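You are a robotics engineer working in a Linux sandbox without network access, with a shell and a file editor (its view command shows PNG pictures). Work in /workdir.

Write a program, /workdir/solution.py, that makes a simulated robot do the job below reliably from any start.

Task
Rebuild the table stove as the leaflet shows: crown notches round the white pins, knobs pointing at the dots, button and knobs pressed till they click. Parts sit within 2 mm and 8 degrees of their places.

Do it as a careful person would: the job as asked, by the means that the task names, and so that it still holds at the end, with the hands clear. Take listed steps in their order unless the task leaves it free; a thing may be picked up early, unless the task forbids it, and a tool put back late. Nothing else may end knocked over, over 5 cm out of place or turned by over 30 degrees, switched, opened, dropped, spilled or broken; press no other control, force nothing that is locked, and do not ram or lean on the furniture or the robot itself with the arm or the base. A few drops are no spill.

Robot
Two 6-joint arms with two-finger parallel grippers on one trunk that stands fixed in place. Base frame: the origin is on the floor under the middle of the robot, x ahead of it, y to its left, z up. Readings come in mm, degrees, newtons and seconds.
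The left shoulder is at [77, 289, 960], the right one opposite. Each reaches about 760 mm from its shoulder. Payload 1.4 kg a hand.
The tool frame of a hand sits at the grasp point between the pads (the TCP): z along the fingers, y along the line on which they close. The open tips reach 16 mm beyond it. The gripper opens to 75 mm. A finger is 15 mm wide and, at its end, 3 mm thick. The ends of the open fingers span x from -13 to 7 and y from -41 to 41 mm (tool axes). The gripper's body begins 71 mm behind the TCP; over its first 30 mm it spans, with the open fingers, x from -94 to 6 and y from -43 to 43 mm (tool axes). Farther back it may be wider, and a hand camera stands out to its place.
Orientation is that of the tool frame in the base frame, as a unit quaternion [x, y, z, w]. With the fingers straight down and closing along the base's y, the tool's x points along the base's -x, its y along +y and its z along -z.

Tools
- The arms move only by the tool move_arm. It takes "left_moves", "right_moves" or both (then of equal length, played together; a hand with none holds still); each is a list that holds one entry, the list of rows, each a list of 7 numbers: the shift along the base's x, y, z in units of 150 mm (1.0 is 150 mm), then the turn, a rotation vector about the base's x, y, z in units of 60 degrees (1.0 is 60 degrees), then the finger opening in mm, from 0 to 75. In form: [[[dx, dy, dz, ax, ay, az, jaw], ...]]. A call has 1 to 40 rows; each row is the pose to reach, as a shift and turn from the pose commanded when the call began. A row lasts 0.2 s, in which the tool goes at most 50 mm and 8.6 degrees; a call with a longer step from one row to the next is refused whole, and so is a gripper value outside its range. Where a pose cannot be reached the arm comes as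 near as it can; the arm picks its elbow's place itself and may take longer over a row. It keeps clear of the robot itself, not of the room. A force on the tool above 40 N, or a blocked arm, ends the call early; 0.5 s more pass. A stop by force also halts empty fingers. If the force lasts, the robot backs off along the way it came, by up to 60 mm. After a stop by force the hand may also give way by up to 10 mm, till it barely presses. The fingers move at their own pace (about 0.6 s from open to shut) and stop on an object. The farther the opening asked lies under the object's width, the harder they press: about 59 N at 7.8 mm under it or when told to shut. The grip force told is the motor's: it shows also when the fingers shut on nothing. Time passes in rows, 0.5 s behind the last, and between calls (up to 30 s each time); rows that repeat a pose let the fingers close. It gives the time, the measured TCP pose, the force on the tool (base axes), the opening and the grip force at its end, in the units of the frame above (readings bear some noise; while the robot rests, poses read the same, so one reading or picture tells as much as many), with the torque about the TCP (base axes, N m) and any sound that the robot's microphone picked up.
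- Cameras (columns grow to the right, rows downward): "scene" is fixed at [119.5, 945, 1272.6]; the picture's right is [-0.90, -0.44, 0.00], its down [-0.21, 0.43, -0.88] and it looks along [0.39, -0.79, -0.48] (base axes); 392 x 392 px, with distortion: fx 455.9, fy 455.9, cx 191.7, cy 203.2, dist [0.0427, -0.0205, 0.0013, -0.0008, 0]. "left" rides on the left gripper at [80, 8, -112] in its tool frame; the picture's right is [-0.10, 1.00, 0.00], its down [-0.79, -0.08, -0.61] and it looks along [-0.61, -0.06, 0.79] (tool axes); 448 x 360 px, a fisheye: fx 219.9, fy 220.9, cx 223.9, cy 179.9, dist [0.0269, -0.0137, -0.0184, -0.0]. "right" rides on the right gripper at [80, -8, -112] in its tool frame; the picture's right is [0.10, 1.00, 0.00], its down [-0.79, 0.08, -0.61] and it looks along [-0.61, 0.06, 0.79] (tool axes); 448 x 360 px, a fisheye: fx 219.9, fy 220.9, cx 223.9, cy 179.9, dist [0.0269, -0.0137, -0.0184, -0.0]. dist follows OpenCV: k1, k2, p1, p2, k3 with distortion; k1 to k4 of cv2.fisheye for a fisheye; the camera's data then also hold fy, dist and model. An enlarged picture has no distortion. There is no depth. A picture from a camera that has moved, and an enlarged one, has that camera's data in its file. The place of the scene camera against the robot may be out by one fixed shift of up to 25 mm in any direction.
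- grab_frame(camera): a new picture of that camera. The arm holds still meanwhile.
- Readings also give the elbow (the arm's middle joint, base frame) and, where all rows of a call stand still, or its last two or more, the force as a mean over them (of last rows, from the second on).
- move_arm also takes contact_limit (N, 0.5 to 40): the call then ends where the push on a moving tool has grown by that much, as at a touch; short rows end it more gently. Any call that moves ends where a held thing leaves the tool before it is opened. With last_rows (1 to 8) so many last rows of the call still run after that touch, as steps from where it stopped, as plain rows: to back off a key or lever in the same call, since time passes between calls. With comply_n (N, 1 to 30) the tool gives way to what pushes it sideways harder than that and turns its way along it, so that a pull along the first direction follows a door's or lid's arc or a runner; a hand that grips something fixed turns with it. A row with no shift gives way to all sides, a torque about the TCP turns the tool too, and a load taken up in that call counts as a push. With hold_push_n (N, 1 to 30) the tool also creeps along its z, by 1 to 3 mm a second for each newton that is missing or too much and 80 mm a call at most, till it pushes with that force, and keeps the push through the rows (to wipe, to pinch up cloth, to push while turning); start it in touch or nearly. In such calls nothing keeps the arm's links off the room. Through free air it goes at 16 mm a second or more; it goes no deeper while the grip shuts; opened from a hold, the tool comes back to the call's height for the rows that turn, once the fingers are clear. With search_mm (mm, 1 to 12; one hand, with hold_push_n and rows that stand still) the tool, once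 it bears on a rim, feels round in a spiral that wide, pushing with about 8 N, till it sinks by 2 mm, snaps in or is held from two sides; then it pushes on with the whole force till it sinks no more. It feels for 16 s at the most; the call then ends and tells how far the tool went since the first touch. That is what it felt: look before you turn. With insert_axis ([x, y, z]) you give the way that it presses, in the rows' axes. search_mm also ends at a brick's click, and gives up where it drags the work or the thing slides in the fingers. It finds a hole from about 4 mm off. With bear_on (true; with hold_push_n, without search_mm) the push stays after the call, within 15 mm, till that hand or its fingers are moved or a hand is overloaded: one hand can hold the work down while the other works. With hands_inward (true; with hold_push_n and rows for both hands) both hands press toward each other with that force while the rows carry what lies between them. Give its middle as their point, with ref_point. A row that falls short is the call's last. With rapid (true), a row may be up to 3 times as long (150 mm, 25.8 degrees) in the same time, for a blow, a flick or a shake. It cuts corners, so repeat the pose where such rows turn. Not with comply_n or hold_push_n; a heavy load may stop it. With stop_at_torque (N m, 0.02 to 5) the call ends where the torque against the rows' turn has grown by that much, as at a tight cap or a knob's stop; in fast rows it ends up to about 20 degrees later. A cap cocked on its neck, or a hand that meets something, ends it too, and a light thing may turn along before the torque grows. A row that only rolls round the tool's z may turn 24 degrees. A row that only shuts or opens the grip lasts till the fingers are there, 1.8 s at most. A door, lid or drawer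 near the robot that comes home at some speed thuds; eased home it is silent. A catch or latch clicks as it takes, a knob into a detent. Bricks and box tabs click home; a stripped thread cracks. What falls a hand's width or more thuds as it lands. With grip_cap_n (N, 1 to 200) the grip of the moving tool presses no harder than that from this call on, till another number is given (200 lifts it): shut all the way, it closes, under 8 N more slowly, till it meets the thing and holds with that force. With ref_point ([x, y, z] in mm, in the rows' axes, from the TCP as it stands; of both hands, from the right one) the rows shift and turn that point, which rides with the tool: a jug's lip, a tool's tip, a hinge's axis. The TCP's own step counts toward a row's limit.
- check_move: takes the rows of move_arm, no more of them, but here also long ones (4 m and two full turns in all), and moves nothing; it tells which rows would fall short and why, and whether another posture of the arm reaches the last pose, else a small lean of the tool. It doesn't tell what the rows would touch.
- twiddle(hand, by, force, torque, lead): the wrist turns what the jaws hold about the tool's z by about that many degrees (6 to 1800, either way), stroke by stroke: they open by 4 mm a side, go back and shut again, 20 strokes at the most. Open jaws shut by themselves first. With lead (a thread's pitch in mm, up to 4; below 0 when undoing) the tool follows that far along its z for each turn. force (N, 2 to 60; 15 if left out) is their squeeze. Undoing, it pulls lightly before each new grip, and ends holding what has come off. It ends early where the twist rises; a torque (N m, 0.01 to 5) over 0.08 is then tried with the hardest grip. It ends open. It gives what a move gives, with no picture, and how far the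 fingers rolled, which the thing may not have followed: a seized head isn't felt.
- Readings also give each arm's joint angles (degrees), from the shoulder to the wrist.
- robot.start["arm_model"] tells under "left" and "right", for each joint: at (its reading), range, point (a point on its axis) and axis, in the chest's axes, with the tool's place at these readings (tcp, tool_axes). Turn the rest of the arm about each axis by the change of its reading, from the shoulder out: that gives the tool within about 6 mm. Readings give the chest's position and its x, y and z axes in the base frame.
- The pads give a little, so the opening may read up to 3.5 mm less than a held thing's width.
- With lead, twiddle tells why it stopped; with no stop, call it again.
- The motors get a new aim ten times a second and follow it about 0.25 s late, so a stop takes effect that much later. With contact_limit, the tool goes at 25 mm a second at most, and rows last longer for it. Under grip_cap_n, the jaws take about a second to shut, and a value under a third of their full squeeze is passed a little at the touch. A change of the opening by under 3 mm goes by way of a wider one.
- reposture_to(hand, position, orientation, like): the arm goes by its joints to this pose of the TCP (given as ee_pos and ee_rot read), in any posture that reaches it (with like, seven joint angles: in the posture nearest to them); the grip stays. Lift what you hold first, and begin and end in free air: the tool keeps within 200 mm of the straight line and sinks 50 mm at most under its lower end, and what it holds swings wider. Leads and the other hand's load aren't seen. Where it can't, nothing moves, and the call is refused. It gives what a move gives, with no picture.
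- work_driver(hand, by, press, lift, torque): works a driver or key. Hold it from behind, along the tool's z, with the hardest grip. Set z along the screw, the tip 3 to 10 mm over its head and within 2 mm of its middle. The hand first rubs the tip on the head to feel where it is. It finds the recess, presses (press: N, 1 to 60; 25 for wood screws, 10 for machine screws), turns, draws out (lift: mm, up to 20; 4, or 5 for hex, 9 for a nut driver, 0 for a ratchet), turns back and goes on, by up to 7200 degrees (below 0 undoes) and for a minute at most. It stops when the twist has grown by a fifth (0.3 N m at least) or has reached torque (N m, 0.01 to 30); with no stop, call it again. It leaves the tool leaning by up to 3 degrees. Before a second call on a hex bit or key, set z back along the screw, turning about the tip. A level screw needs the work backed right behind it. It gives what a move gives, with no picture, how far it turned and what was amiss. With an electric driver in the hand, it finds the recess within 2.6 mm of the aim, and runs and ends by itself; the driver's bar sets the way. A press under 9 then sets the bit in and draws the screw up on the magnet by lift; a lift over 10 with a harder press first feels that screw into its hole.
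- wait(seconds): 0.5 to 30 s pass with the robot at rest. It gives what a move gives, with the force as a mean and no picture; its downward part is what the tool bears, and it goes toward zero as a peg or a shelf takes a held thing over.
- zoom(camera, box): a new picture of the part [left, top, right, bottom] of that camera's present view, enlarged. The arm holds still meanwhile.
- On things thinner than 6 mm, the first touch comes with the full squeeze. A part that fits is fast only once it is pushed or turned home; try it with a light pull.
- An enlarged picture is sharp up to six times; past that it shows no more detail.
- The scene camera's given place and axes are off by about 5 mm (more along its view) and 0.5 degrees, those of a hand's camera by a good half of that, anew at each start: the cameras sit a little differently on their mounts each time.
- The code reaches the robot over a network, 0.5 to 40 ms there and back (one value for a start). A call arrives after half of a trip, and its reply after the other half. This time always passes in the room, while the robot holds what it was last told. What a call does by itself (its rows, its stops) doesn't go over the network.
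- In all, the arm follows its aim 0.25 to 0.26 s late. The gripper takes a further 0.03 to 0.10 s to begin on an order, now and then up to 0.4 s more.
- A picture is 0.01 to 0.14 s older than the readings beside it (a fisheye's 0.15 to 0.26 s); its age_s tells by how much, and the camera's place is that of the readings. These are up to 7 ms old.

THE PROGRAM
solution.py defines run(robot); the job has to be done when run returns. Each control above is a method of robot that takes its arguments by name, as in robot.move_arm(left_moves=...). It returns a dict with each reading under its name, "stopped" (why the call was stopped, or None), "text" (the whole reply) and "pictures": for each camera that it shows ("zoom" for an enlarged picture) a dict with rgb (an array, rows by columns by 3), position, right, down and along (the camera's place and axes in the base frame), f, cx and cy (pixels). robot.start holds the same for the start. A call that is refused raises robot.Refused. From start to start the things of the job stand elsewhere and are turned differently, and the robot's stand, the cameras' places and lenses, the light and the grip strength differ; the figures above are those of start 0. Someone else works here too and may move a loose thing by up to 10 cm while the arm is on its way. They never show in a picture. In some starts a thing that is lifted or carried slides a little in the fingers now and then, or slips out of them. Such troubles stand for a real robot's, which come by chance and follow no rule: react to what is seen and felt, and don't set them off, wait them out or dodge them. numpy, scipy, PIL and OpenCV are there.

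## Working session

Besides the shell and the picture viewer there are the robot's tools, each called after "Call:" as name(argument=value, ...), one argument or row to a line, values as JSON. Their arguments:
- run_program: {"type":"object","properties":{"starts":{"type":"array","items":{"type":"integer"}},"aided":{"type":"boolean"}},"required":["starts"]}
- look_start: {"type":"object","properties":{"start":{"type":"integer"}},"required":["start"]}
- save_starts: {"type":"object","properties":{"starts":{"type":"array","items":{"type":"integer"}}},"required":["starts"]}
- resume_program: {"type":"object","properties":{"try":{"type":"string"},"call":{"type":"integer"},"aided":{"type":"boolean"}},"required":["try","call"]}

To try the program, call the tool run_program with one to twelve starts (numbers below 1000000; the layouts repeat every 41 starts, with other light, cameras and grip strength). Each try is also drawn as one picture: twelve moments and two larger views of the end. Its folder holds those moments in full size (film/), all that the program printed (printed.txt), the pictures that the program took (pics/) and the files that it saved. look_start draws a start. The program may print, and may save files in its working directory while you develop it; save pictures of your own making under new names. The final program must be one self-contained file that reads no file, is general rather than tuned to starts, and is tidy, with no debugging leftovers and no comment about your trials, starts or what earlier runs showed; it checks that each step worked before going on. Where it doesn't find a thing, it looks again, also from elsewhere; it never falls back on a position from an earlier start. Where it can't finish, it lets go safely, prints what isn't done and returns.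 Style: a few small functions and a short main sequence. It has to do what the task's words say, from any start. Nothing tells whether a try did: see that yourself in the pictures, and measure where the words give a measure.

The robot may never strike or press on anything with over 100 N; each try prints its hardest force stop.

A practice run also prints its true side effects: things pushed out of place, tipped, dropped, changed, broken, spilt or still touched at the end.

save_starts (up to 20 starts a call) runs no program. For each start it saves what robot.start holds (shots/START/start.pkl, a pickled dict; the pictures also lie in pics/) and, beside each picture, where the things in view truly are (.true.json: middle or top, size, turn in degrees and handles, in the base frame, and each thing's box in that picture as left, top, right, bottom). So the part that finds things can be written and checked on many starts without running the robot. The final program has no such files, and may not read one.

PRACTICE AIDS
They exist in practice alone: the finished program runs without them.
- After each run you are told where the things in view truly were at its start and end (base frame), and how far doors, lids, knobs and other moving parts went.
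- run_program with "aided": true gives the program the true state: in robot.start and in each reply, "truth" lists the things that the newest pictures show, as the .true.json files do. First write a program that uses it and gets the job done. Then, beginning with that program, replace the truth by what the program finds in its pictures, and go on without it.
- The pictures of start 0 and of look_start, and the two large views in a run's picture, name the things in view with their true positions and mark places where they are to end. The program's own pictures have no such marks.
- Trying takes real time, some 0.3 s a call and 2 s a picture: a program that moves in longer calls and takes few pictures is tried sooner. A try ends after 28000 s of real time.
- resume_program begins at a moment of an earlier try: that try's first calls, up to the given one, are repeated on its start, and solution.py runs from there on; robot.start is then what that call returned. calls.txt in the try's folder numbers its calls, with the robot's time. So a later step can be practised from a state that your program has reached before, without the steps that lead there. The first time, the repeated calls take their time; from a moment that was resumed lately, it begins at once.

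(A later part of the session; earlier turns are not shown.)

View /workdir/v/m.png

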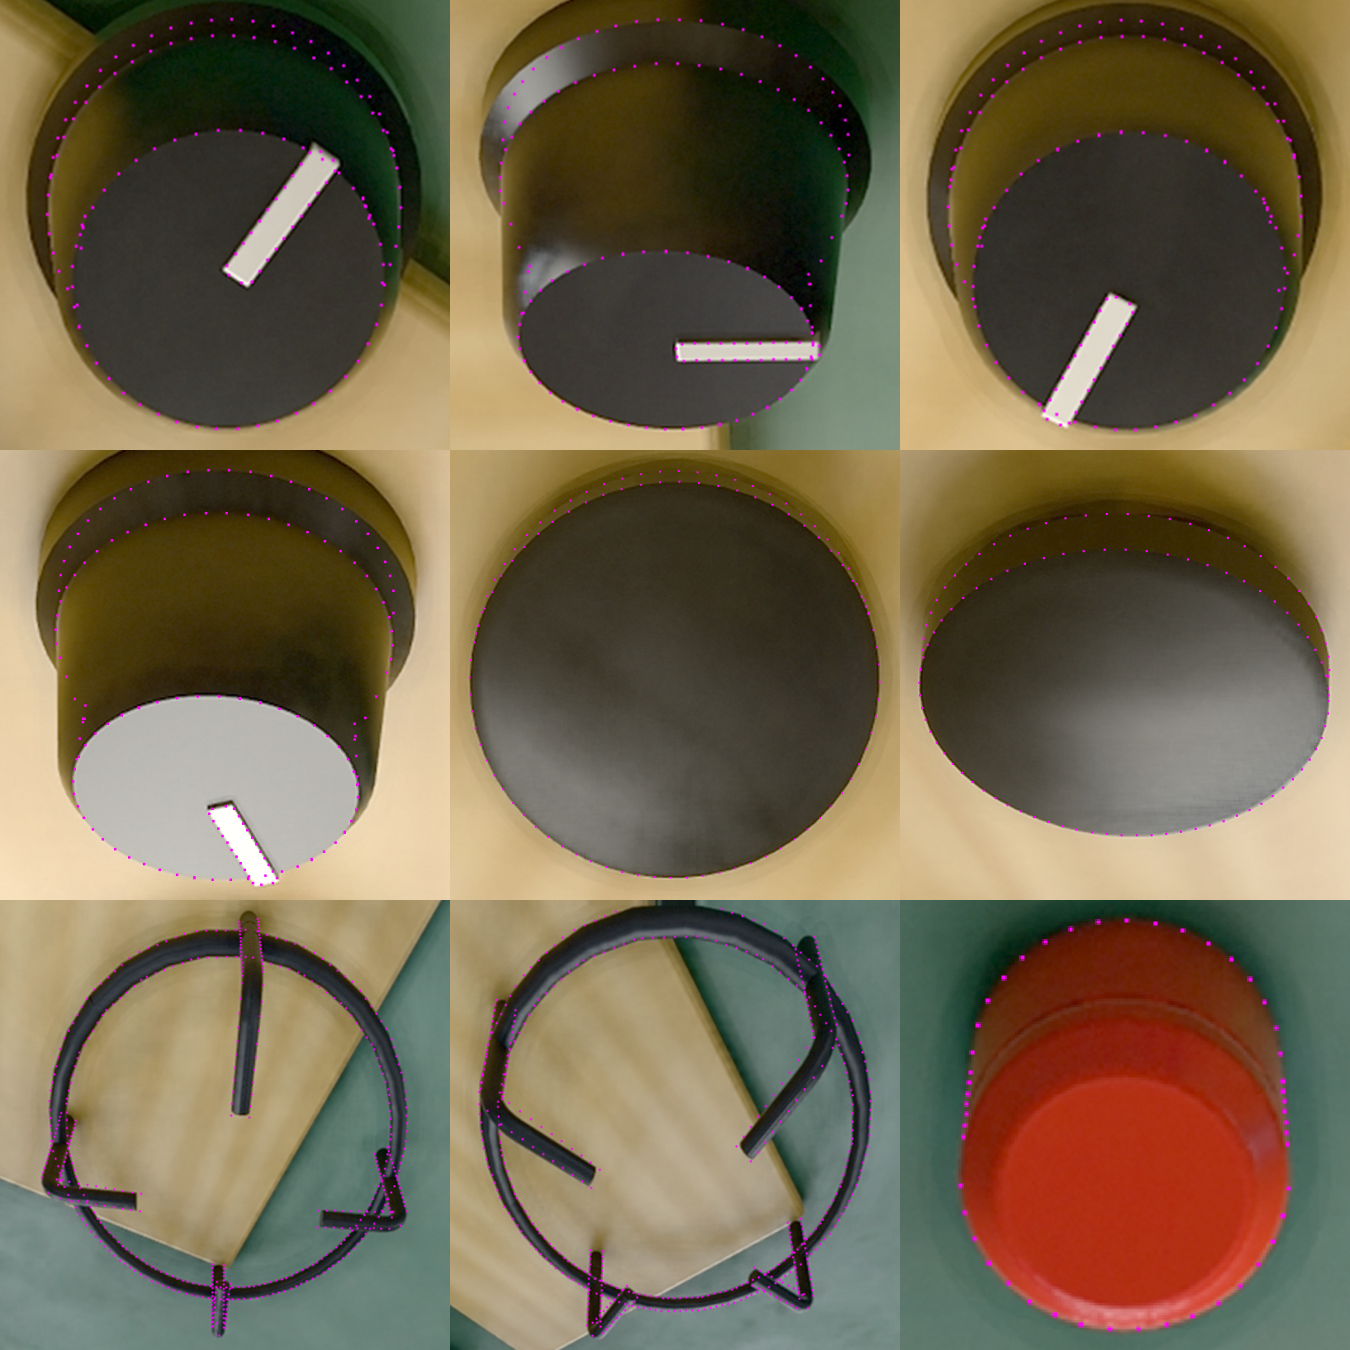

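```bash
cd /workdir; ls; ls src dev runs; cat dev/build.sh; wc -l src/*; cat src/s1_geo.py src/s2_kin.py src/s3_shape.py
```

```text
dev
pics
runs
shots
solution.py
src
start0
v
dev:
build.sh
cal1.py
cal2.py
cal3.py
dbg0.py
dim1.py
dim2.py
dimfit.py
e1.py
e2.py
e3.py
e4.py
e5.py
e6.py
e7.py
e8.py
e9.py
explib.py
explib2.py
fit.py
fr1.py
geo.py
kin.py
lay.py
mont.py
obs1.pkl
old_views.py
oldv.pkl
parts.py
parts2.py
poses.pkl
sol.py
t1.py
t10.py
t11.py
t12.py
t2.py
t3.py
t4.py
t5.py
t6.py
t7.py
t8.py
t9.py
ut.py

runs:
002_start1
003_start11
004_start8
006_start26
007_start26
008_start1
008_start27
009_start26
009_start8
010_start8
011_start19
011_start26
012_start1
012_start14
012_start26
012_start27
013_start26
014_start26

src:
s1_geo.py
s2_kin.py
s3_shape.py
s4_things.py
s5_view.py
s6_arm.py
s7_cal.py
#!/bin/bash
# usage: build.sh [extra files appended]; makes dev/sol.py (library) and solution.py
cd /workdir; cat src/s*.py > dev/sol.py; cat src/s*.py "$@" > solution.py
   87 src/s1_geo.py
   50 src/s2_kin.py
   76 src/s3_shape.py
   87 src/s4_things.py
  141 src/s5_view.py
  143 src/s6_arm.py
  138 src/s7_cal.py
  722 total
"""Rebuilds the table stove in the leaflet's order: crowns, flame rings, caps, pan supports, button and knobs.

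Each arm is first calibrated on pictures of the stove. Every part is then found by fitting its shape to the hand
camera's pictures, measured again in the fingers, set on its seat and checked there. Units: mm, degrees, newtons.
Poses are 4 x 4 matrices; most functions also take arrays of them.
"""
from dataclasses import dataclass

import cv2
import numpy as np
from numpy.linalg import inv, norm
from scipy.optimize import least_squares
from scipy.spatial.transform import Rotation


# ---------------------------------------------------------------- geometry

def sin(degrees):
    return np.sin(np.radians(degrees))


def cos(degrees):
    return np.cos(np.radians(degrees))


def angle(y, x):
    return np.degrees(np.arctan2(y, x))


def unit(v):
    return v / (norm(v, axis=-1, keepdims=True) + 1e-12)


def shift(x, y, z):
    pose = np.zeros(np.broadcast(x, y, z).shape + (4, 4)) + np.eye(4)
    pose[..., 0, 3], pose[..., 1, 3], pose[..., 2, 3] = x, y, z
    return pose


def turn(axis, degrees):
    i, j = {"x": (1, 2), "y": (2, 0), "z": (0, 1)}[axis]
    pose = np.zeros(np.shape(degrees) + (4, 4)) + np.eye(4)
    pose[..., i, i] = pose[..., j, j] = cos(degrees)
    pose[..., j, i], pose[..., i, j] = sin(degrees), -sin(degrees)
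    return pose


def pose_of(rotation, position):
    pose = shift(*np.moveaxis(np.asarray(position, float), -1, 0))
    pose[..., :3, :3] = rotation.as_matrix()
    return pose


def from_twist(twist):
    """The pose for six numbers: a rotation vector, then a shift."""
    return pose_of(Rotation.from_rotvec(twist[..., :3], degrees=True), twist[..., 3:])


def to_twist(pose):
    return np.concatenate([Rotation.from_matrix(pose[..., :3, :3]).as_rotvec(degrees=True), pose[..., :3, 3]], -1)


def apply(pose, points):
    points = np.asarray(points, float)
    origin = pose[..., :3, 3] if points.ndim == 1 else pose[..., None, :3, 3]
    return points @ np.swapaxes(pose[..., :3, :3], -1, -2) + origin


def apart(a, b):
    """Distance and angle between two poses."""
    twist = to_twist(inv(a) @ b)
    return norm(twist[3:]), norm(twist[:3])


def lean(pose):
    """Angle between a pose's z axis and the vertical."""
    return np.degrees(np.arccos(np.clip(pose[..., 2, 2], -1, 1)))


def heading(pose):
    return angle(pose[..., 1, 0] - pose[..., 0, 1], pose[..., 0, 0] + pose[..., 1, 1])


def raised(pose, height):
    return shift(0, 0, height) @ pose


# ---------------------------------------------------------------- the arm's kinematics

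UPPER_ARM, FOREARM, ELBOW_OFFSET = 264.0, np.hypot(245, 60), angle(60, 245)
JOINT_LOW = np.array([-140, -80, 29, -85, -84, -115])
JOINT_HIGH = np.array([140, 112, 168, 85, 84, 115])
FINGERS_DOWN = turn("y", 180)


def forward(foot, joints):
    """Tool pose for the six joint angles of the arm that stands at foot."""
    swing, shoulder, elbow, wrist, yaw, roll = np.moveaxis(joints, -1, 0)
    forearm, pitch = shoulder + elbow - ELBOW_OFFSET, shoulder + elbow + wrist - 90
    out = 20 + UPPER_ARM * sin(shoulder) + FOREARM * sin(forearm) + 74.2 * cos(pitch)
    up = UPPER_ARM * cos(shoulder) + FOREARM * cos(forearm) - 74.2 * sin(pitch)
    hand = turn("y", pitch) @ turn("z", yaw) @ turn("x", roll) @ turn("y", 90) @ shift(44, 0, 166.2)
    return shift(*foot) @ turn("z", swing) @ shift(out, 0, up) @ hand


def inverse(foot, tool):
    """Joint angles for a tool pose. Beyond its reach the elbow comes out straight, which is outside its limits."""
    x, y, z = np.moveaxis(apply(tool, [-44, 0, -166.2]) - foot, -1, 0)
    swing = angle(y, x)
    hand = turn("z", -swing) @ tool
    pitch, yaw = angle(-hand[..., 2, 2], hand[..., 0, 2]), np.degrees(np.arcsin(np.clip(hand[..., 1, 2], -1, 1)))
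    rest = turn("z", -yaw) @ turn("y", -pitch) @ hand
    out, up = np.hypot(x, y) - 20 - 74.2 * cos(pitch), z + 74.2 * sin(pitch)
    cosine = (out ** 2 + up ** 2 - UPPER_ARM ** 2 - FOREARM ** 2) / (2 * UPPER_ARM * FOREARM)
    bend = np.degrees(np.arccos(np.clip(cosine, -1, 1)))
    shoulder = angle(out, up) - angle(FOREARM * sin(bend), UPPER_ARM + FOREARM * cos(bend))
    elbow = bend + ELBOW_OFFSET
    roll = angle(rest[..., 2, 1], rest[..., 1, 1])
    return np.stack([swing, shoulder, elbow, pitch + 90 - shoulder - elbow, yaw, roll], -1)


def nudge(joints, way):
    """The change of the joints that shifts the tool by a short way, to first order."""
    return (inverse(-0.001 * way, forward(np.zeros(3), joints)) - joints) / 0.001


def sag(flaws, joints):
    """Errors of the joint readings: six offsets, and a give under the arm's weight."""
    _, shoulder, elbow, wrist, yaw, _ = np.moveaxis(joints, -1, 0)
    pitch = shoulder + elbow + wrist - 90
    at_wrist = cos(pitch) * (0.9 + 0.45 * cos(yaw))
    at_elbow = at_wrist + 4.7 * sin(shoulder + elbow - ELBOW_OFFSET)
    at_shoulder = at_elbow + 7.7 * sin(shoulder)
    torques = np.stack([0 * yaw, at_shoulder, at_elbow, at_wrist, -0.45 * sin(pitch) * sin(yaw), 0 * yaw], -1)
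    return flaws[:6] + torques * np.r_[0, flaws[6:10], 0]


# ---------------------------------------------------------------- shapes

class Shape:
    """The edges that a camera sees of a thing.

    bodies: (x, y, profile) of turned solids. A profile is a loop of corners (radius, height), from the bottom outward;
    a corner with a third entry is too soft or dark to show unless it forms the outline.
    marks: lines of points drawn on the thing.  wires: (radius, line of points) of round rods.
    notch: half the width of a cut in the rim on the x axis.
    """

    def __init__(self, bodies=(), marks=(), wires=(), notch=0.0):
        rims, walls, slabs = [np.empty((0, 13))], [], []
        for x, y, corners in bodies:
            profile = np.array([corner[:2] for corner in corners], float)
            sides = np.roll(profile, -1, 0) - profile
            for k, ((r, z), (dr, dz)) in enumerate(zip(profile, sides)):
                if r > 0:
                    a = np.linspace(0, 360, int(np.clip(4 * r, 12, 72)), endpoint=False)
                    faces = [np.c_[up * cos(a), up * sin(a), 0 * a - out] for out, up in (sides[k - 1], sides[k])]
                    rim = np.c_[x + r * cos(a), y + r * sin(a), z + 0 * a, -sin(a), cos(a), 0 * a, faces[0], faces[1],
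                                0 * a + (len(corners[k]) == 2)]
                    rims.append(rim[(abs(rim[:, 1]) >= notch) | (rim[:, 0] < 0.8 * profile[:, 0].max())])
                if r > 0 and dz > 3:
                    walls += [(x, y, r + t * dr, z + t * dz, dr / dz, side)
                              for t in np.linspace(0.2, 0.8, int(dz / 2)) for side in (1, -1)]
            slabs += [(x, y, *slab) for slab in self.slices(profile)]
        self.marks = np.vstack([np.empty((0, 6))] + [self.sample(line, 1.0) for line in marks])
        self.wires = np.vstack([np.empty((0, 7))] + [np.insert(self.sample(line, 3.0), 6, r, 1) for r, line in wires])
        self.rims = np.vstack(rims)
        self.walls, self.slabs = np.reshape(walls, (-1, 6)).T, np.reshape(slabs, (-1, 6)).T
        self.points = np.vstack([self.rims[:, :3], self.wires[:, :3]])
        self.radius, self.height = norm(self.points[:, :2], axis=1).max(), self.points[:, 2].max()
        self.middle = np.array([0, 0, self.height / 2])

    @staticmethod
    def sample(line, gap):
        """Points along a line, each with the line's direction."""
        line = np.array(line, float)
        return np.array([np.r_[a + (b - a) * (k + 0.5) / n, unit(b - a)] for a, b in zip(line, line[1:])
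                         for n in [max(1, round(norm(b - a) / gap))] for k in range(n)])

    @staticmethod
    def slices(profile):
        """Flat rings (inner and outer radius, bottom, top) that fill a turned solid."""
        (r0, z0), (r1, z1) = profile.T, np.roll(profile, -1, 0).T
        levels = np.unique(z0)
        for low, high in zip(levels, levels[1:]):
            k = (z0 < (low + high) / 2) != (z1 < (low + high) / 2)
            radii = np.array([np.sort(r0[k] + (z - z0[k]) / (z1[k] - z0[k]) * (r1[k] - r0[k])) for z in (low, high)])
            yield radii[:, 0].max() + 0.05 if radii[:, 0].any() else -1, radii[:, -1].min() - 0.05, low + 0.02, high - 0.02

    def hidden(self, points, eye):
        x, y, inner, outer, low, high = self.slabs
        ray = eye - points + 1e-6
        x, y, dx, dy = points[:, :1] - x, points[:, 1:2] - y, ray[:, :1], ray[:, 1:2]
        a, b = (low - points[:, 2:]) / ray[:, 2:], (high - points[:, 2:]) / ray[:, 2:]
        enter, leave = np.maximum(np.minimum(a, b), 0), np.minimum(np.maximum(a, b), 1)
        nearest = np.clip(-(x * dx + y * dy) / (dx * dx + dy * dy), enter, leave)
        r0, r1, r = ((x + t * dx) ** 2 + (y + t * dy) ** 2 for t in (enter, leave, nearest))
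        return ((leave > enter) & (r < outer * abs(outer)) & (np.maximum(r0, r1) > inner * abs(inner))).any(1)

    def edges(self, eye):
        """Rows of point and direction for the edges and outlines seen from eye."""
        x, y, r, z, slope, side = self.walls
        grazing = (r + slope * (eye[2] - z)) / np.hypot(eye[0] - x, eye[1] - y)
        a = angle(eye[1] - y, eye[0] - x) + side * np.degrees(np.arccos(np.clip(grazing, -1, 1)))
        walls = np.c_[x + r * cos(a), y + r * sin(a), z, slope * cos(a), slope * sin(a), 1 + 0 * a][abs(grazing) < 0.95]
        across = unit(np.cross(self.wires[:, 3:6], eye - self.wires[:, :3])) * self.wires[:, 6:]
        wires = [self.wires[:, :6] + sign * np.c_[across, 0 * across] for sign in (1, -1)]
        before, after = (((eye - self.rims[:, :3]) * self.rims[:, k:k + 3]).sum(1) > 0 for k in (6, 9))
        rims = self.rims[np.where(self.rims[:, 12], before | after, before != after), :6]
        edges = np.vstack([rims, walls, self.marks, *wires])
        return edges[~self.hidden(edges[:, :3], eye)]
```

```bash
cd /workdir; cat src/s4_things.py src/s5_view.py
```

```text
# ---------------------------------------------------------------- the things of the job

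TABLE, BOARD, STOVE_TOP = 740.0, 748.0, 802.0
BURNER_Y, SOCKET, STEM_X = 88.0, 45.0, -115.0
SOCKETS = np.array([(x * SOCKET, side * BURNER_Y + y * SOCKET, 3.5) for side in (1, -1) for x in (1, -1) for y in (1, -1)])
SOFT = None


def peg(radius, height, chamfer):
    return [(0, 0), (radius, 0), (radius, height - chamfer, SOFT), (radius - chamfer, height, SOFT), (0, height)]


def stove_shape(large_side):
    """The bare stove. Its frame lies on the top between the burners, with x toward the white pins."""
    bodies = [(x, y, [(0, 0), (7.4, 0), (7.4, 6, SOFT), (0, 6)]) for x, y, _ in SOCKETS]
    for side, radius, bore, pin in ((large_side, 20.95, 11.4, 25), (-large_side, 15.95, 8.4, 20)):
        y = side * BURNER_Y
        base = [(0, 0.3), (radius, 0.3), (radius, 13.7), (radius - 0.5, 14.2), (bore + 1.2, 14.2), (bore, 13),
                (bore, 1, SOFT), (0, 1)]
        bodies += [(0, y, [(0, -1), (46.95, 0.3), (0, 0.3)]), (0, y, base), (pin, y, peg(1.9, 27.2, 1)),
                   (STEM_X, y, peg(2.9, 11.1, 1.2)), (-90.4, y, [(0, -1), (2.7, 0.1), (0, 0.1)])]
    return Shape(bodies + [(STEM_X, 0, peg(2.9, 11.1, 1.2))])


def finger_hulls(gap):
    """Corner points, in the tool frame, of convex pieces that enclose the fingers and the gripper's body."""
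    levels = [(16.5, -1.5, 3.2), (-14, -16, 9), (-45, -42, 22), (-66, -75, 28)]
    rings = {side: [[(x, side * (gap / 2 + y), z) for x in (7.5, back) for y in (0, thick)] for z, back, thick in levels]
             for side in (1, -1)}
    body = [(x, y, z) for x in (8, -94) for y in (-65, 65) for z in (-64, -110)]
    return [np.array(a + b) for ring in rings.values() for a, b in zip(ring, ring[1:])] + [np.array(body)]


def hand_points(gap):
    """Points on the hand's outside, in the tool frame. The first eight lie on the fingertips."""
    finger = [(7, 1.5, 16), (-1, 1.5, 16), (7, 3, 2), (-7, 3, 2), (7, 7, -15), (-16, 7, -15), (7, 14, -35), (-31, 14, -35),
              (7, 26, -60), (-35, 26, -60), (-72, 26, -60)]
    fingers = [(x, side * (gap / 2 + y), z) for x, y, z in finger for side in (1, -1)]
    body = [(x, y, -71) for x in (6, -44, -94) for y in (-50, 0, 50)]
    wrist = [(-44 + x, y, z) for z in (-120, -180, -240) for x, y in ((40, 0), (0, 42), (0, -42), (-60, 0))]
    camera = [(x, y, z) for x, z in ((89, -104), (70, -119), (104, -124)) for y in (-20, 20)] + [(35, 0, -122)]
    return np.array(fingers + body + wrist + camera, float)


def block(x0, x1, y0, y1, top):
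    return np.array([(x0, y0, top), (x1, y0, top), (x1, y1, top), (x0, y1, top)], float)


ROBOT_BASE = [block(0, 150, -420, 420, 900), block(0, 120, 245, 355, 1020), block(0, 120, -355, -245, 1020)]


def surroundings(x, y, doubt=0):
    """What stands round a stove whose box is at x, y: the robot's base, the leaflet that leans back, and the walls."""
    leaflet = [block(x + 145 + 0.55 * z, x + 420, y - 258 - doubt, y + 198 + doubt, TABLE + z + 14) for z in range(0, 266, 14)]
    return ROBOT_BASE + leaflet + [block(0, 960, -800, y - 730 + doubt / 2, 2000), block(x + 420, 960, -800, 800, 2000)]


class Terrain:
    """A height map, in cells of 2 mm, of all that the hand has to keep off.

    Each obstacle is a set of points, whose hull and top count. They stand on the ground, a height or a map of heights.
    """
    SIZE = (480, 800)

    def __init__(self, obstacles, ground=TABLE):
        heights = np.zeros(self.SIZE, np.float32)
        for points in sorted(obstacles, key=lambda points: points[:, 2].max()):
            cv2.fillConvexPoly(heights, cv2.convexHull(self.cells(points)[:, ::-1].copy()), float(points[:, 2].max()))
        self.heights = np.maximum(heights, ground).astype(np.float32)
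        self.widened = {margin: cv2.dilate(self.heights, disc(margin + 1)) for margin in (2, 6, 16)}

    @classmethod
    def cells(cls, points):
        return np.clip(np.round((points[..., :2] + [0, 800]) / 2), 0, np.array(cls.SIZE) - 1).astype(np.int32)

    @classmethod
    def places(cls, height):
        return np.stack(np.broadcast_arrays(*(2.0 * np.indices(cls.SIZE) - [[[0]], [[800]]]), height), -1)

    def depth(self, points, margin):
        """How deep points lie in the obstacles, these being widened by a margin of 2, 6 or 16 mm."""
        i, j = np.moveaxis(self.cells(points), -1, 0)
        return self.widened[margin][i, j] - points[..., 2]


def disc(diameter):
    return cv2.getStructuringElement(cv2.MORPH_ELLIPSE, (int(diameter) | 1,) * 2)
# ---------------------------------------------------------------- fitting shapes to pictures

class View:
    """An enlarged picture and the place of the camera that took it."""

    def __init__(self, picture, pose):
        self.rgb, self.pose, self.eye = np.asarray(picture["rgb"]), pose, pose[:3, 3]
        self.focal, self.centre = picture["f"], np.array([picture["cx"], picture["cy"]])
        self.tones = cv2.GaussianBlur(self.rgb.astype(np.float32), (0, 0), 0.7)
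        self.clear = np.pad(np.ones(np.array(self.rgb.shape[:2]) - 6, np.uint8), 3)

    def project(self, points):
        local = apply(inv(self.pose), points)
        return self.centre + self.focal * local[..., :2] / np.maximum(local[..., 2:], 1.0)

    def onto(self, pixels, height):
        """Where the rays through these pixels meet a level plane."""
        flat = (np.asarray(pixels, float) - self.centre) / self.focal
        rays = np.concatenate([flat, np.ones_like(flat[..., :1])], -1) @ self.pose[:3, :3].T
        return self.eye + rays * (height - self.eye[2]) / np.minimum(rays[..., 2:], -1e-3)

    def scale(self, point):
        """Pixels per mm at a point."""
        return self.focal / max(apply(inv(self.pose), point)[2], 1.0)

    def cover(self, points):
        """Leaves what lies behind these points out of later fits."""
        hull = cv2.convexHull(np.clip(self.project(points), -9000, 9000).astype(np.int32))
        cv2.fillConvexPoly(self.clear, hull, 0)
        cv2.polylines(self.clear, [hull], True, 0, 5)

    def shows(self, pixels):
        u, v = np.clip(np.round(pixels), 0, np.array(self.clear.shape[::-1]) - 1).astype(int).T
        return self.clear[v, u].T > 0

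    def trace(self, pose, edges):
        """Pixels of a thing's edge points, and the unit normals of the edges there."""
        pixels = self.project(apply(pose, edges[:, :3]))
        along = unit(self.project(apply(pose, edges[:, :3] + 0.1 * edges[:, 3:])) - pixels)
        return pixels, along[:, ::-1] * [1, -1]

    def steps(self, pixels, normals, offsets):
        """How sharply the colour changes across each edge, at these offsets from it."""
        pitch = offsets[1] - offsets[0]
        across = pixels[:, None] + np.r_[offsets[0] - pitch, offsets, offsets[-1] + pitch][:, None] * normals[:, None]
        along = (normals[:, ::-1] * [1, -1])[:, None]
        tones = sum(cv2.remap(self.tones, (across + k * along).astype(np.float32), None, cv2.INTER_LINEAR,
                              borderMode=cv2.BORDER_REPLICATE) for k in (-1.5, 0, 1.5)) / 3
        return norm((tones[:, 2:] - tones[:, :-2]) / np.sqrt(tones.mean(1, keepdims=True) + 8), axis=2) / (4 * pitch)

    def nearest_edges(self, pixels, normals, reach):
        """Offset to the likeliest edge within reach pixels of each point, and how much that edge counts."""
        pitch = max(0.5, reach / 10)
        offsets = np.arange(-np.ceil(reach / pitch) - 1, np.ceil(reach / pitch) + 2) * pitch
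        steps = self.steps(pixels, normals, offsets)
        before, peak, after = steps[:, :-2], steps[:, 1:-1], steps[:, 2:]
        merit = ((peak >= before) & (peak > after)) * np.minimum(peak, 0.6) * np.exp(-1.4 * (offsets[1:-1] / reach) ** 2)
        best = np.arange(len(pixels)), merit.argmax(1)
        fine = 0.5 * (before - after)[best] / np.minimum((before - 2 * peak + after)[best], -1e-6)
        weight = np.clip((peak[best] - 0.07) / 0.3, 0, 1) * (merit[best] > 0) * self.shows(pixels)
        return offsets[1:-1][best[1]] + pitch * np.clip(fine, -0.5, 0.5), weight


@dataclass
class Fit:
    pose: np.ndarray
    score: float            # share of the visible edges that the picture bears out
    seen: float             # share of the edges that is in view
    certainty: np.ndarray   # inverse covariance of a twist in the thing's own frame


def refine(view, shape, pose, reaches, leeway, expected=None):
    """Draws a shape's edges onto the picture's, in rounds of shrinking reach (pixels).

    leeway: how far (six numbers, as a twist) the pose may well lie from the expected one.
    """
    expected = pose if expected is None else expected
    prior = np.diag(1 / np.square(leeway, dtype=float))
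    for k, reach in enumerate(reaches):
        if k % 3 == 0:
            edges = shape.edges(apply(inv(pose), view.eye))
            points = edges[:, :3]
        pixels, normals = view.trace(pose, edges)
        offsets, weights = view.nearest_edges(pixels, normals, reach)
        slopes = np.stack([((view.project(apply(pose, points + 0.01 * axis)) - pixels) * normals).sum(1) / 0.01
                           for axis in np.eye(3)], 1)
        slopes = np.c_[np.radians(np.cross(points, slopes)), slopes]
        pull, twist, spread = prior @ to_twist(inv(expected) @ pose), np.zeros(6), 0.3 * reach
        for _ in range(5):
            trust = weights / (spread ** 2 + (offsets - slopes @ twist) ** 2) / 4
            certainty = slopes.T @ (trust[:, None] * slopes) + prior
            twist = np.linalg.solve(certainty, slopes.T @ (trust * offsets) - pull)
        pose = pose @ from_twist(twist)
    shown = view.shows(pixels)
    score = (weights * np.exp(-0.5 * ((offsets - slopes @ twist) / 0.6) ** 2)).sum() / max(shown.sum(), 30)
    return Fit(pose, score, shown.mean(), certainty)


def search(view, shape, poses, play):
    """Slides each pose level, by up to play mm, to where its edges meet the picture's best. Best pose first."""
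    middles = apply(poses, shape.middle)
    grain = max(1.0, view.scale(middles[0]) * shape.radius / 13)
    ways = 180 / 8 * np.arange(8)
    tones = cv2.resize(view.tones, None, fx=1 / grain, fy=1 / grain, interpolation=cv2.INTER_AREA)
    dx, dy = (cv2.Sobel(tones, -1, *order) / (8 * np.sqrt(tones + 8)) for order in ((1, 0), (0, 1)))
    steps = np.array([norm(dx * np.float32(cos(way)) + dy * np.float32(sin(way)), axis=2) for way in ways])
    steps = np.clip(steps - 0.5 * np.roll(steps, 4, 0), 0, 0.45)
    steps[:, cv2.resize(view.clear, tones.shape[1::-1], interpolation=cv2.INTER_NEAREST) == 0] = 0.1
    reach = int(play * view.scale(middles[0]) / grain) + 1
    steps = np.pad([cv2.GaussianBlur(layer, (0, 0), 0.6) for layer in steps], [(0, 0)] + [(2 * reach + 1,) * 2] * 2,
                   constant_values=0.1)
    windows = np.lib.stride_tricks.sliding_window_view(steps, (2 * reach + 1,) * 2, (1, 2))
    found = []
    for pose, middle in zip(poses, middles):
        edges = shape.edges(apply(inv(pose), view.eye))
        pixels, normals = view.trace(pose, edges[::len(edges) // 120 + 1])
        u, v = np.clip(np.round((pixels + 0.5) / grain + 0.5) + reach, 0, np.array(windows.shape[2:0:-1]) - 1).astype(int).T
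        merits = windows[np.round(angle(*normals.T[::-1]) / ways[1]).astype(int) % 8, v, u].mean(0)
        pixel = view.project(middle) + grain * (np.array(np.unravel_index(merits.argmax(), merits.shape))[::-1] - reach)
        found.append((merits.max(), shift(*view.onto(pixel, middle[2]) - middle) @ pose))
    return [pose for _, pose in sorted(found, key=lambda entry: -entry[0])]


def close_in(view, shape, pose, leeway, expected=None):
    """Refines a pose that is right to within about a tenth of the thing's radius."""
    first = max(3.0, view.scale(pose[:3, 3]) * shape.radius / 9)
    return refine(view, shape, pose, np.r_[np.geomspace(first, 2, 7), 2, 2], leeway, expected)


def spun(view, shape, pose):
    """The pose, turned about its axis to where the picture shows the shape's marks; and how clearly it does."""
    poses = pose @ turn("z", np.arange(0, 360, 2.0))
    marks = np.concatenate([apply(poses, shape.marks[:, :3]), shape.marks[:, 3:] @ np.swapaxes(poses[:, :3, :3], 1, 2)], 2)
    pixels, normals = view.trace(np.eye(4), marks.reshape(-1, 6))
    grain = max(0.5, 0.25 * view.scale(pose[:3, 3]))
    shown = view.shows(pixels) & ~shape.hidden(apply(inv(pose), marks[..., :3].reshape(-1, 3)), apply(inv(pose), view.eye))
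    steps = np.minimum(view.steps(pixels, normals, grain * np.arange(-2, 3)).max(1), 0.9) * shown
    merits = steps.reshape(len(poses), -1).mean(1)
    return poses[merits.argmax()], merits.max() - np.roll(merits, -merits.argmax())[12:-12].max()
```

```bash
cd /workdir; cat src/s6_arm.py src/s7_cal.py
```

```text
# ---------------------------------------------------------------- an arm with its camera

class Arm:
    """Moves by true poses: what the motors read is corrected by the flaws that calibration has found.

    flaws: ten numbers for the joints' sag, a twist of the camera on its mount, and a shift of the tool.
    """

    def __init__(self, robot, side):
        self.robot, self.side = robot, side
        self.foot = np.array([60.0, 300.0 if side == "left" else -300.0, 960.0])
        self.flaws, self.jaw = np.zeros(19), 75.0
        self.note(robot.start)
        self.aim = self.reading
        self.fisheye = robot.start["pictures"][side]
        self.mount = inv(self.reading) @ self.camera_reading(self.fisheye)

    @staticmethod
    def camera_reading(picture):
        axes = np.transpose([picture["right"], picture["down"], picture["along"]])
        return pose_of(Rotation.from_matrix(axes), picture["position"])

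    def note(self, reply):
        self.reading = pose_of(Rotation.from_quat(reply[self.side + "_ee_rot"]), reply[self.side + "_ee_pos"])
        self.gap, self.force = reply[self.side + "_finger_gap"], np.array(reply[self.side + "_contact_force"])

    @property
    def joints(self):
        return inverse(self.foot, self.reading)

    @property
    def tool(self):
        return self.tool_at(self.joints)

    @property
    def lens(self):
        """The camera's pose in the tool frame."""
        return self.mount @ from_twist(self.flaws[10:16])

    def tool_at(self, joints):
        return forward(self.foot, joints + sag(self.flaws, joints) + nudge(joints, self.flaws[16:]))

    def joints_near(self, tool):
        joints = inverse(self.foot + self.flaws[16:], tool)
        return joints - sag(self.flaws, joints - sag(self.flaws, joints))

    def joints_for(self, tool):
        """The joint readings at which the tool truly has this pose."""
        joints = wanted = self.joints_near(tool)
        for _ in range(5):
            joints = joints + wanted - self.joints_near(self.tool_at(np.maximum(joints, JOINT_LOW - 4)))
        return joints

    def leeway(self, tool):
        """Degrees that are left to the nearest limit of a joint, as it reads or as it truly stands."""
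        read, true = self.joints_near(tool), inverse(self.foot, tool)
        steady = 0.33 * (read[..., 2] - ELBOW_OFFSET) - abs(true - read - sag(self.flaws, read))[..., 2]
        both = np.array([read, true])
        return np.minimum(np.minimum(both - JOINT_LOW, JOINT_HIGH - both).min((0, -1)), 2 * steady)

    def rows(self, readings):
        turns = Rotation.from_matrix(readings[:, :3, :3] @ self.aim[:3, :3].T).as_rotvec(degrees=True)
        rows = np.c_[(readings[:, :3, 3] - self.aim[:3, 3]) / 150, turns / 60, np.full(len(turns), self.jaw)]
        return {self.side + "_moves": [rows.tolist()]}

    def play(self, readings, **options):
        """Commands these poses, one a row."""
        reply = self.robot.move_arm(**self.rows(readings), **options)
        self.note(reply)
        self.aim = self.reading if reply["stopped"] or "out of reach" in reply["text"] else readings[-1]
        return reply

    def slide(self, target, step=12.0, **options):
        """Moves on a straight line by as much as the tool is off the target."""
        end = forward(self.foot, self.joints_for(target))
        way = end[:3, 3] - self.reading[:3, 3]
        spin = Rotation.from_matrix(end[:3, :3] @ self.reading[:3, :3].T).as_rotvec(degrees=True)
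        count = int(max(norm(way) / step, norm(spin) / 5)) + 1
        parts = np.arange(1, count + 1)[:, None] / count
        turned = Rotation.from_rotvec(parts * spin, degrees=True) * Rotation.from_matrix(self.aim[:3, :3])
        return self.play(pose_of(turned, self.aim[:3, 3] + parts * way), **options)

    def settle(self, target, step=12.0, within=0.8):
        """Slides to the target and takes out what friction leaves. False if something stopped the hand."""
        for _ in range(3):
            if self.slide(target, step)["stopped"]:
                return False
            if apart(self.tool, target)[0] < within:
                break
        return True

    def route(self, target, terrain, points):
        """Poses to command, by the joints, on a way that the shoulder lifts just enough to clear the terrain."""
        start, end = inverse(self.foot, self.aim), self.joints_for(target)
        options = []
        for lift in range(0, 33, 4):
            corners = np.array([start, start, end, end]) - np.outer([0, lift, lift, 0], np.eye(6)[1])
            way = np.vstack([np.linspace(a, b, 30) for a, b in zip(corners, corners[1:])])
            depth = terrain.depth(apply(self.tool_at(way[30:60]), points), 16).max()
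            options.append((max(depth + 15, 0) + lift / 100, way))
        way = min(options, key=lambda option: option[0])[1]
        poses = forward(self.foot, way)
        steps = to_twist(inv(poses[:-1]) @ poses[1:])
        rows = np.cumsum(np.r_[0, np.maximum(norm(steps[:, 3:], axis=1) / 40, norm(steps[:, :3], axis=1) / 7) + 1e-9])
        count = int(rows[-1]) + 1
        times = np.r_[np.arange(1, count), count - 0.3, count, count, count] * rows[-1] / count
        return forward(self.foot, np.stack([np.interp(times, rows, joint) for joint in way.T], 1))

    def travel(self, target, terrain, load=()):
        """Goes to a pose in free air; load: points, in the tool frame, of what the hand holds."""
        points = np.vstack([hand_points(self.gap), np.reshape(load, (-1, 3))])
        for _ in range(3):
            poses = self.route(target, terrain, points)
            for chunk in np.array_split(poses, len(poses) // 24 + 1):
                if self.play(chunk)["stopped"]:
                    break
            distance, turned = apart(self.tool, target)
            if distance < 7 and turned < 2.5:
                return True
            self.aim = self.reading
        return False

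    def set_jaw(self, opening, rows=1, **options):
        self.jaw = float(np.clip(opening, 0, 75))
        return self.play(np.array([self.aim] * rows), **options)

    def look(self, points):
        """An enlarged picture that takes in these points."""
        x, y, z = apply(inv(self.tool @ self.lens), points).T
        spread = self.fisheye["f"] * np.arctan2(np.hypot(x, y), z) / np.hypot(x, y)
        pixels = np.c_[self.fisheye["cx"] + x * spread, self.fisheye["cy"] + y * spread]
        size = np.array(np.shape(self.fisheye["rgb"])[1::-1])
        low, high = np.clip(pixels.min(0), 0, size), np.clip(pixels.max(0), 0, size)
        half = np.clip((high - low).max() / 2, 38, 160)
        middle = np.clip((low + high) / 2, half, size - half)
        picture = self.robot.zoom(camera=self.side, box=np.r_[middle - half, middle + half].tolist())["pictures"]["zoom"]
        self.reading = self.camera_reading(picture) @ inv(self.mount)
        view = View(picture, self.tool @ self.lens)
        for hull in finger_hulls(self.gap):
            view.cover(apply(self.tool, hull))
        return view


# ---------------------------------------------------------------- finding the stove and calibrating the arms

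STOVE_SHAPES = {side: stove_shape(side) for side in (1, -1)}
STOVE_FIELD, STOVE_MIDDLE = block(-135, 70, -160, 160, 0), (-17, 0, 0)


def lookouts(arm, terrain, count):
    """Postures with the hand high above the table and clear of all, and the tool's pose in each."""
    joints = np.random.default_rng(0).uniform([-75, -25, 40, 35, -40, -100], [75, 70, 140, 120, 40, 100], (count, 6))
    joints[:, 3] += 90 - joints[:, 1] - joints[:, 2]
    joints = joints[abs(joints[:, 3]) < 82]
    tools = arm.tool_at(joints)
    points = apply(tools, hand_points(75)[::3])
    free = ((points[..., 2] > 905) & (terrain.depth(points, 16) < -35) & (points[..., 1] * np.sign(arm.foot[1]) > -260)
            & (abs(points[..., 1]) < 680) & (points[..., 0] + 0.7 * np.maximum(points[..., 2] - 960, 0) > 215)).all(1)
    joints, tools = joints[free], tools[free]
    free = arm.leeway(tools) > (5 if arm.flaws.any() else 25)
    return joints[free], tools[free]


def view_costs(arm, tools, target, distance):
    """How poorly the camera shows a target: it should be at this distance, seen steeply and clear of the fingers."""
    cameras = tools @ arm.lens
    away = cameras[:, :3, 3] - target
    x, y, z = -np.einsum("nij,ni->jn", cameras[:, :3, :3], away)
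    steep = angle(np.hypot(away[:, 0], away[:, 1]), away[:, 2])
    return (angle(x, z) / 14) ** 2 + ((angle(y, z) + 22) / 5) ** 2 + (norm(away, axis=1) / distance - 1) ** 2 * 30 + (steep / 25) ** 2


def dark_spots(view):
    """Pixels of the dark spots that are about as large as the stove's sockets."""
    grey = view.rgb.astype(np.float32).mean(2)
    around = cv2.morphologyEx(cv2.blur(grey, (3, 3)), cv2.MORPH_CLOSE, np.ones((41, 41)))
    _, _, stats, centres = cv2.connectedComponentsWithStats((grey < 0.42 * around).astype(np.uint8))
    areas = stats[:, 4] / np.square([view.scale(point) for point in view.onto(centres, STOVE_TOP)])
    return centres[(areas > 60) & (areas < 420) & (stats[:, 4] > 0.4 * stats[:, 2] * stats[:, 3]) & view.shows(centres)]


def socket_matches(view):
    """The likeliest ways to pair sockets with dark spots, as (sockets, pixels), the camera's tilt being in doubt."""
    spots, model, true_pose, found = dark_spots(view), SOCKETS[:, :2] @ [1, 1j], view.pose, {}
    for tilt in [(a, b, 0, 0, 0, 0) for a in (0, -8, 8) for b in (0, -8, 8)] if len(spots) > 4 else []:
        view.pose = true_pose @ from_twist(np.array(tilt, float))
        places = view.onto(spots, STOVE_TOP + 4)[:, :2] @ [1, 1j]
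        for i, j in ((0, 4), (2, 6), (0, 3), (4, 7), (1, 5)):
            factors = (model[j] - model[i]) / (places - places[:, None] + 1e-9)
            for first, second in np.argwhere(abs(np.log(abs(factors))) < 0.25):
                misses = abs(model[i] + (places - places[first]) * factors[first, second] - model[:, None])
                pairs = tuple(np.where(misses.min(1) < 10, misses.argmin(1), -1))
                key = min(pairs, pairs[::-1])
                found[key] = max(found.get(key, 0), np.maximum(1 - misses.min(1) / 20, 0).sum())
    view.pose = true_pose
    best = [np.array(pairs) for pairs in sorted(found, key=found.get, reverse=True)[:3]]
    return [(SOCKETS[pairs >= 0], spots[pairs[pairs >= 0]]) for pairs in best if (pairs >= 0).sum() > 4]


def find_stove(view, large_sides=(1, -1)):
    """The stove's fit in a picture and the side of its large burner, or None."""
    lens = np.array([[view.focal, 0, view.centre[0]], [0, view.focal, view.centre[1]], [0, 0, 1]])
    found = []
    for sockets, pixels in socket_matches(view):
        _, spin, place = cv2.solvePnP(sockets, pixels, lens, None, flags=cv2.SOLVEPNP_SQPNP)
        pose = view.pose @ pose_of(Rotation.from_rotvec(spin.ravel()), place.ravel())
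        if lean(pose) < 20:
            found += [(refine(view, STOVE_SHAPES[side], pose @ turn("z", half), (4, 3, 2, 2), (5,) * 3 + (20,) * 3), side)
                      for half in (0, 180) for side in large_sides]
    best = max(found, key=lambda candidate: candidate[0].score, default=None)
    return best if best and best[0].score > 0.3 and best[0].seen > 0.5 else None


def calibrate(sightings, stove):
    """Sets the arms' flaws so that all sightings agree, and returns the stove's pose.

    sightings: for each arm a list of (joint readings, the stove's pose in the camera's frame, weights).
    """
    spread = np.r_[1.5, [3.0] * 5, 0.4, 0.4, 1.5, 1.5, [0.35] * 3, [2.5] * 3, 30, 8, 8]
    ahead = np.array([0, 10, 90, 80, 0, 0.0])

    def stove_pose(x):
        return shift(x[0], x[1], STOVE_TOP + x[2]) @ turn("z", x[3])

    def misfit(x):
        errors = [x[2:3]]
        for (arm, seen), flaws in zip(sightings.items(), x[4:].reshape(-1, 19)):
            arm.flaws = flaws
            errors += [flaws / spread, (arm.tool_at(ahead) - forward(arm.foot, ahead))[:3, 3] / 6]
            if seen:
                joints, poses, weights = map(np.array, zip(*seen))
                twists = to_twist(inv(arm.tool_at(joints) @ arm.lens @ poses) @ stove_pose(x))
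                errors.append(np.einsum("nij,nj->ni", weights, twists).ravel())
        return np.concatenate(errors)

    start = np.r_[stove[:2, 3], 0, heading(stove), np.concatenate([arm.flaws for arm in sightings])]
    solution = least_squares(misfit, start, loss="soft_l1", f_scale=2.0, ftol=1e-4, x_scale="jac").x
    misfit(solution)
    return stove_pose(solution)


def sighting(arm, view, fit):
    doubt = inv(fit.certainty) + np.diag(np.square([0.15] * 3 + [0.5] * 3))
    return arm.joints, inv(view.pose) @ fit.pose, np.linalg.cholesky(inv(doubt)).T


def study_stove(arms):
    """Looks at the stove from many postures of each arm. Returns its pose and its large burner's side, or None."""
    sightings, stove, sides = {arm: [] for arm in arms}, None, (1, -1)
    terrain = Terrain(surroundings(380, 200, 150), 860)
    park(arms[1], terrain)
    for arm in arms:
        visited = []
        for attempt in range(14):
            guess = shift(480 + 80 * sin(140 * attempt), 170 - 80 * sin(230 * attempt), STOVE_TOP)
            field = apply(guess, block(-230, 230, -270, 270, 0)) if stove is None else apply(stove, STOVE_FIELD)
            joints, tools = lookouts(arm, terrain, 30000)
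            costs = view_costs(arm, tools, field.mean(0), 340 if stove is None else 260)
            for posture in visited:
                costs += 14 * np.exp(-np.square((joints - posture) / [30, 30, 45, 45, 40, 80]).sum(1))
            visited.append(joints[costs.argmin()])
            arm.travel(tools[costs.argmin()], terrain)
            margin = 1.1 if len(sightings[arm]) > 1 else 1.35
            view = arm.look(field.mean(0) + margin * (field - field.mean(0)))
            found = find_stove(view, sides)
            if found:
                sightings[arm].append(sighting(arm, view, found[0]))
                stove, sides = calibrate(sightings, found[0].pose if stove is None else stove), found[1:]
            if len(sightings[arm]) == 7:
                break
        else:
            return None
        terrain = Terrain(surroundings(*apply(stove, STOVE_MIDDLE)[:2]), 860)
        park(arm, terrain)
    return stove, sides[0]


def park(arm, terrain):
    arm.travel(arm.tool_at(np.array([np.sign(arm.foot[1]) * 10, -35, 115, 60, 0, 0.0])), terrain)
```

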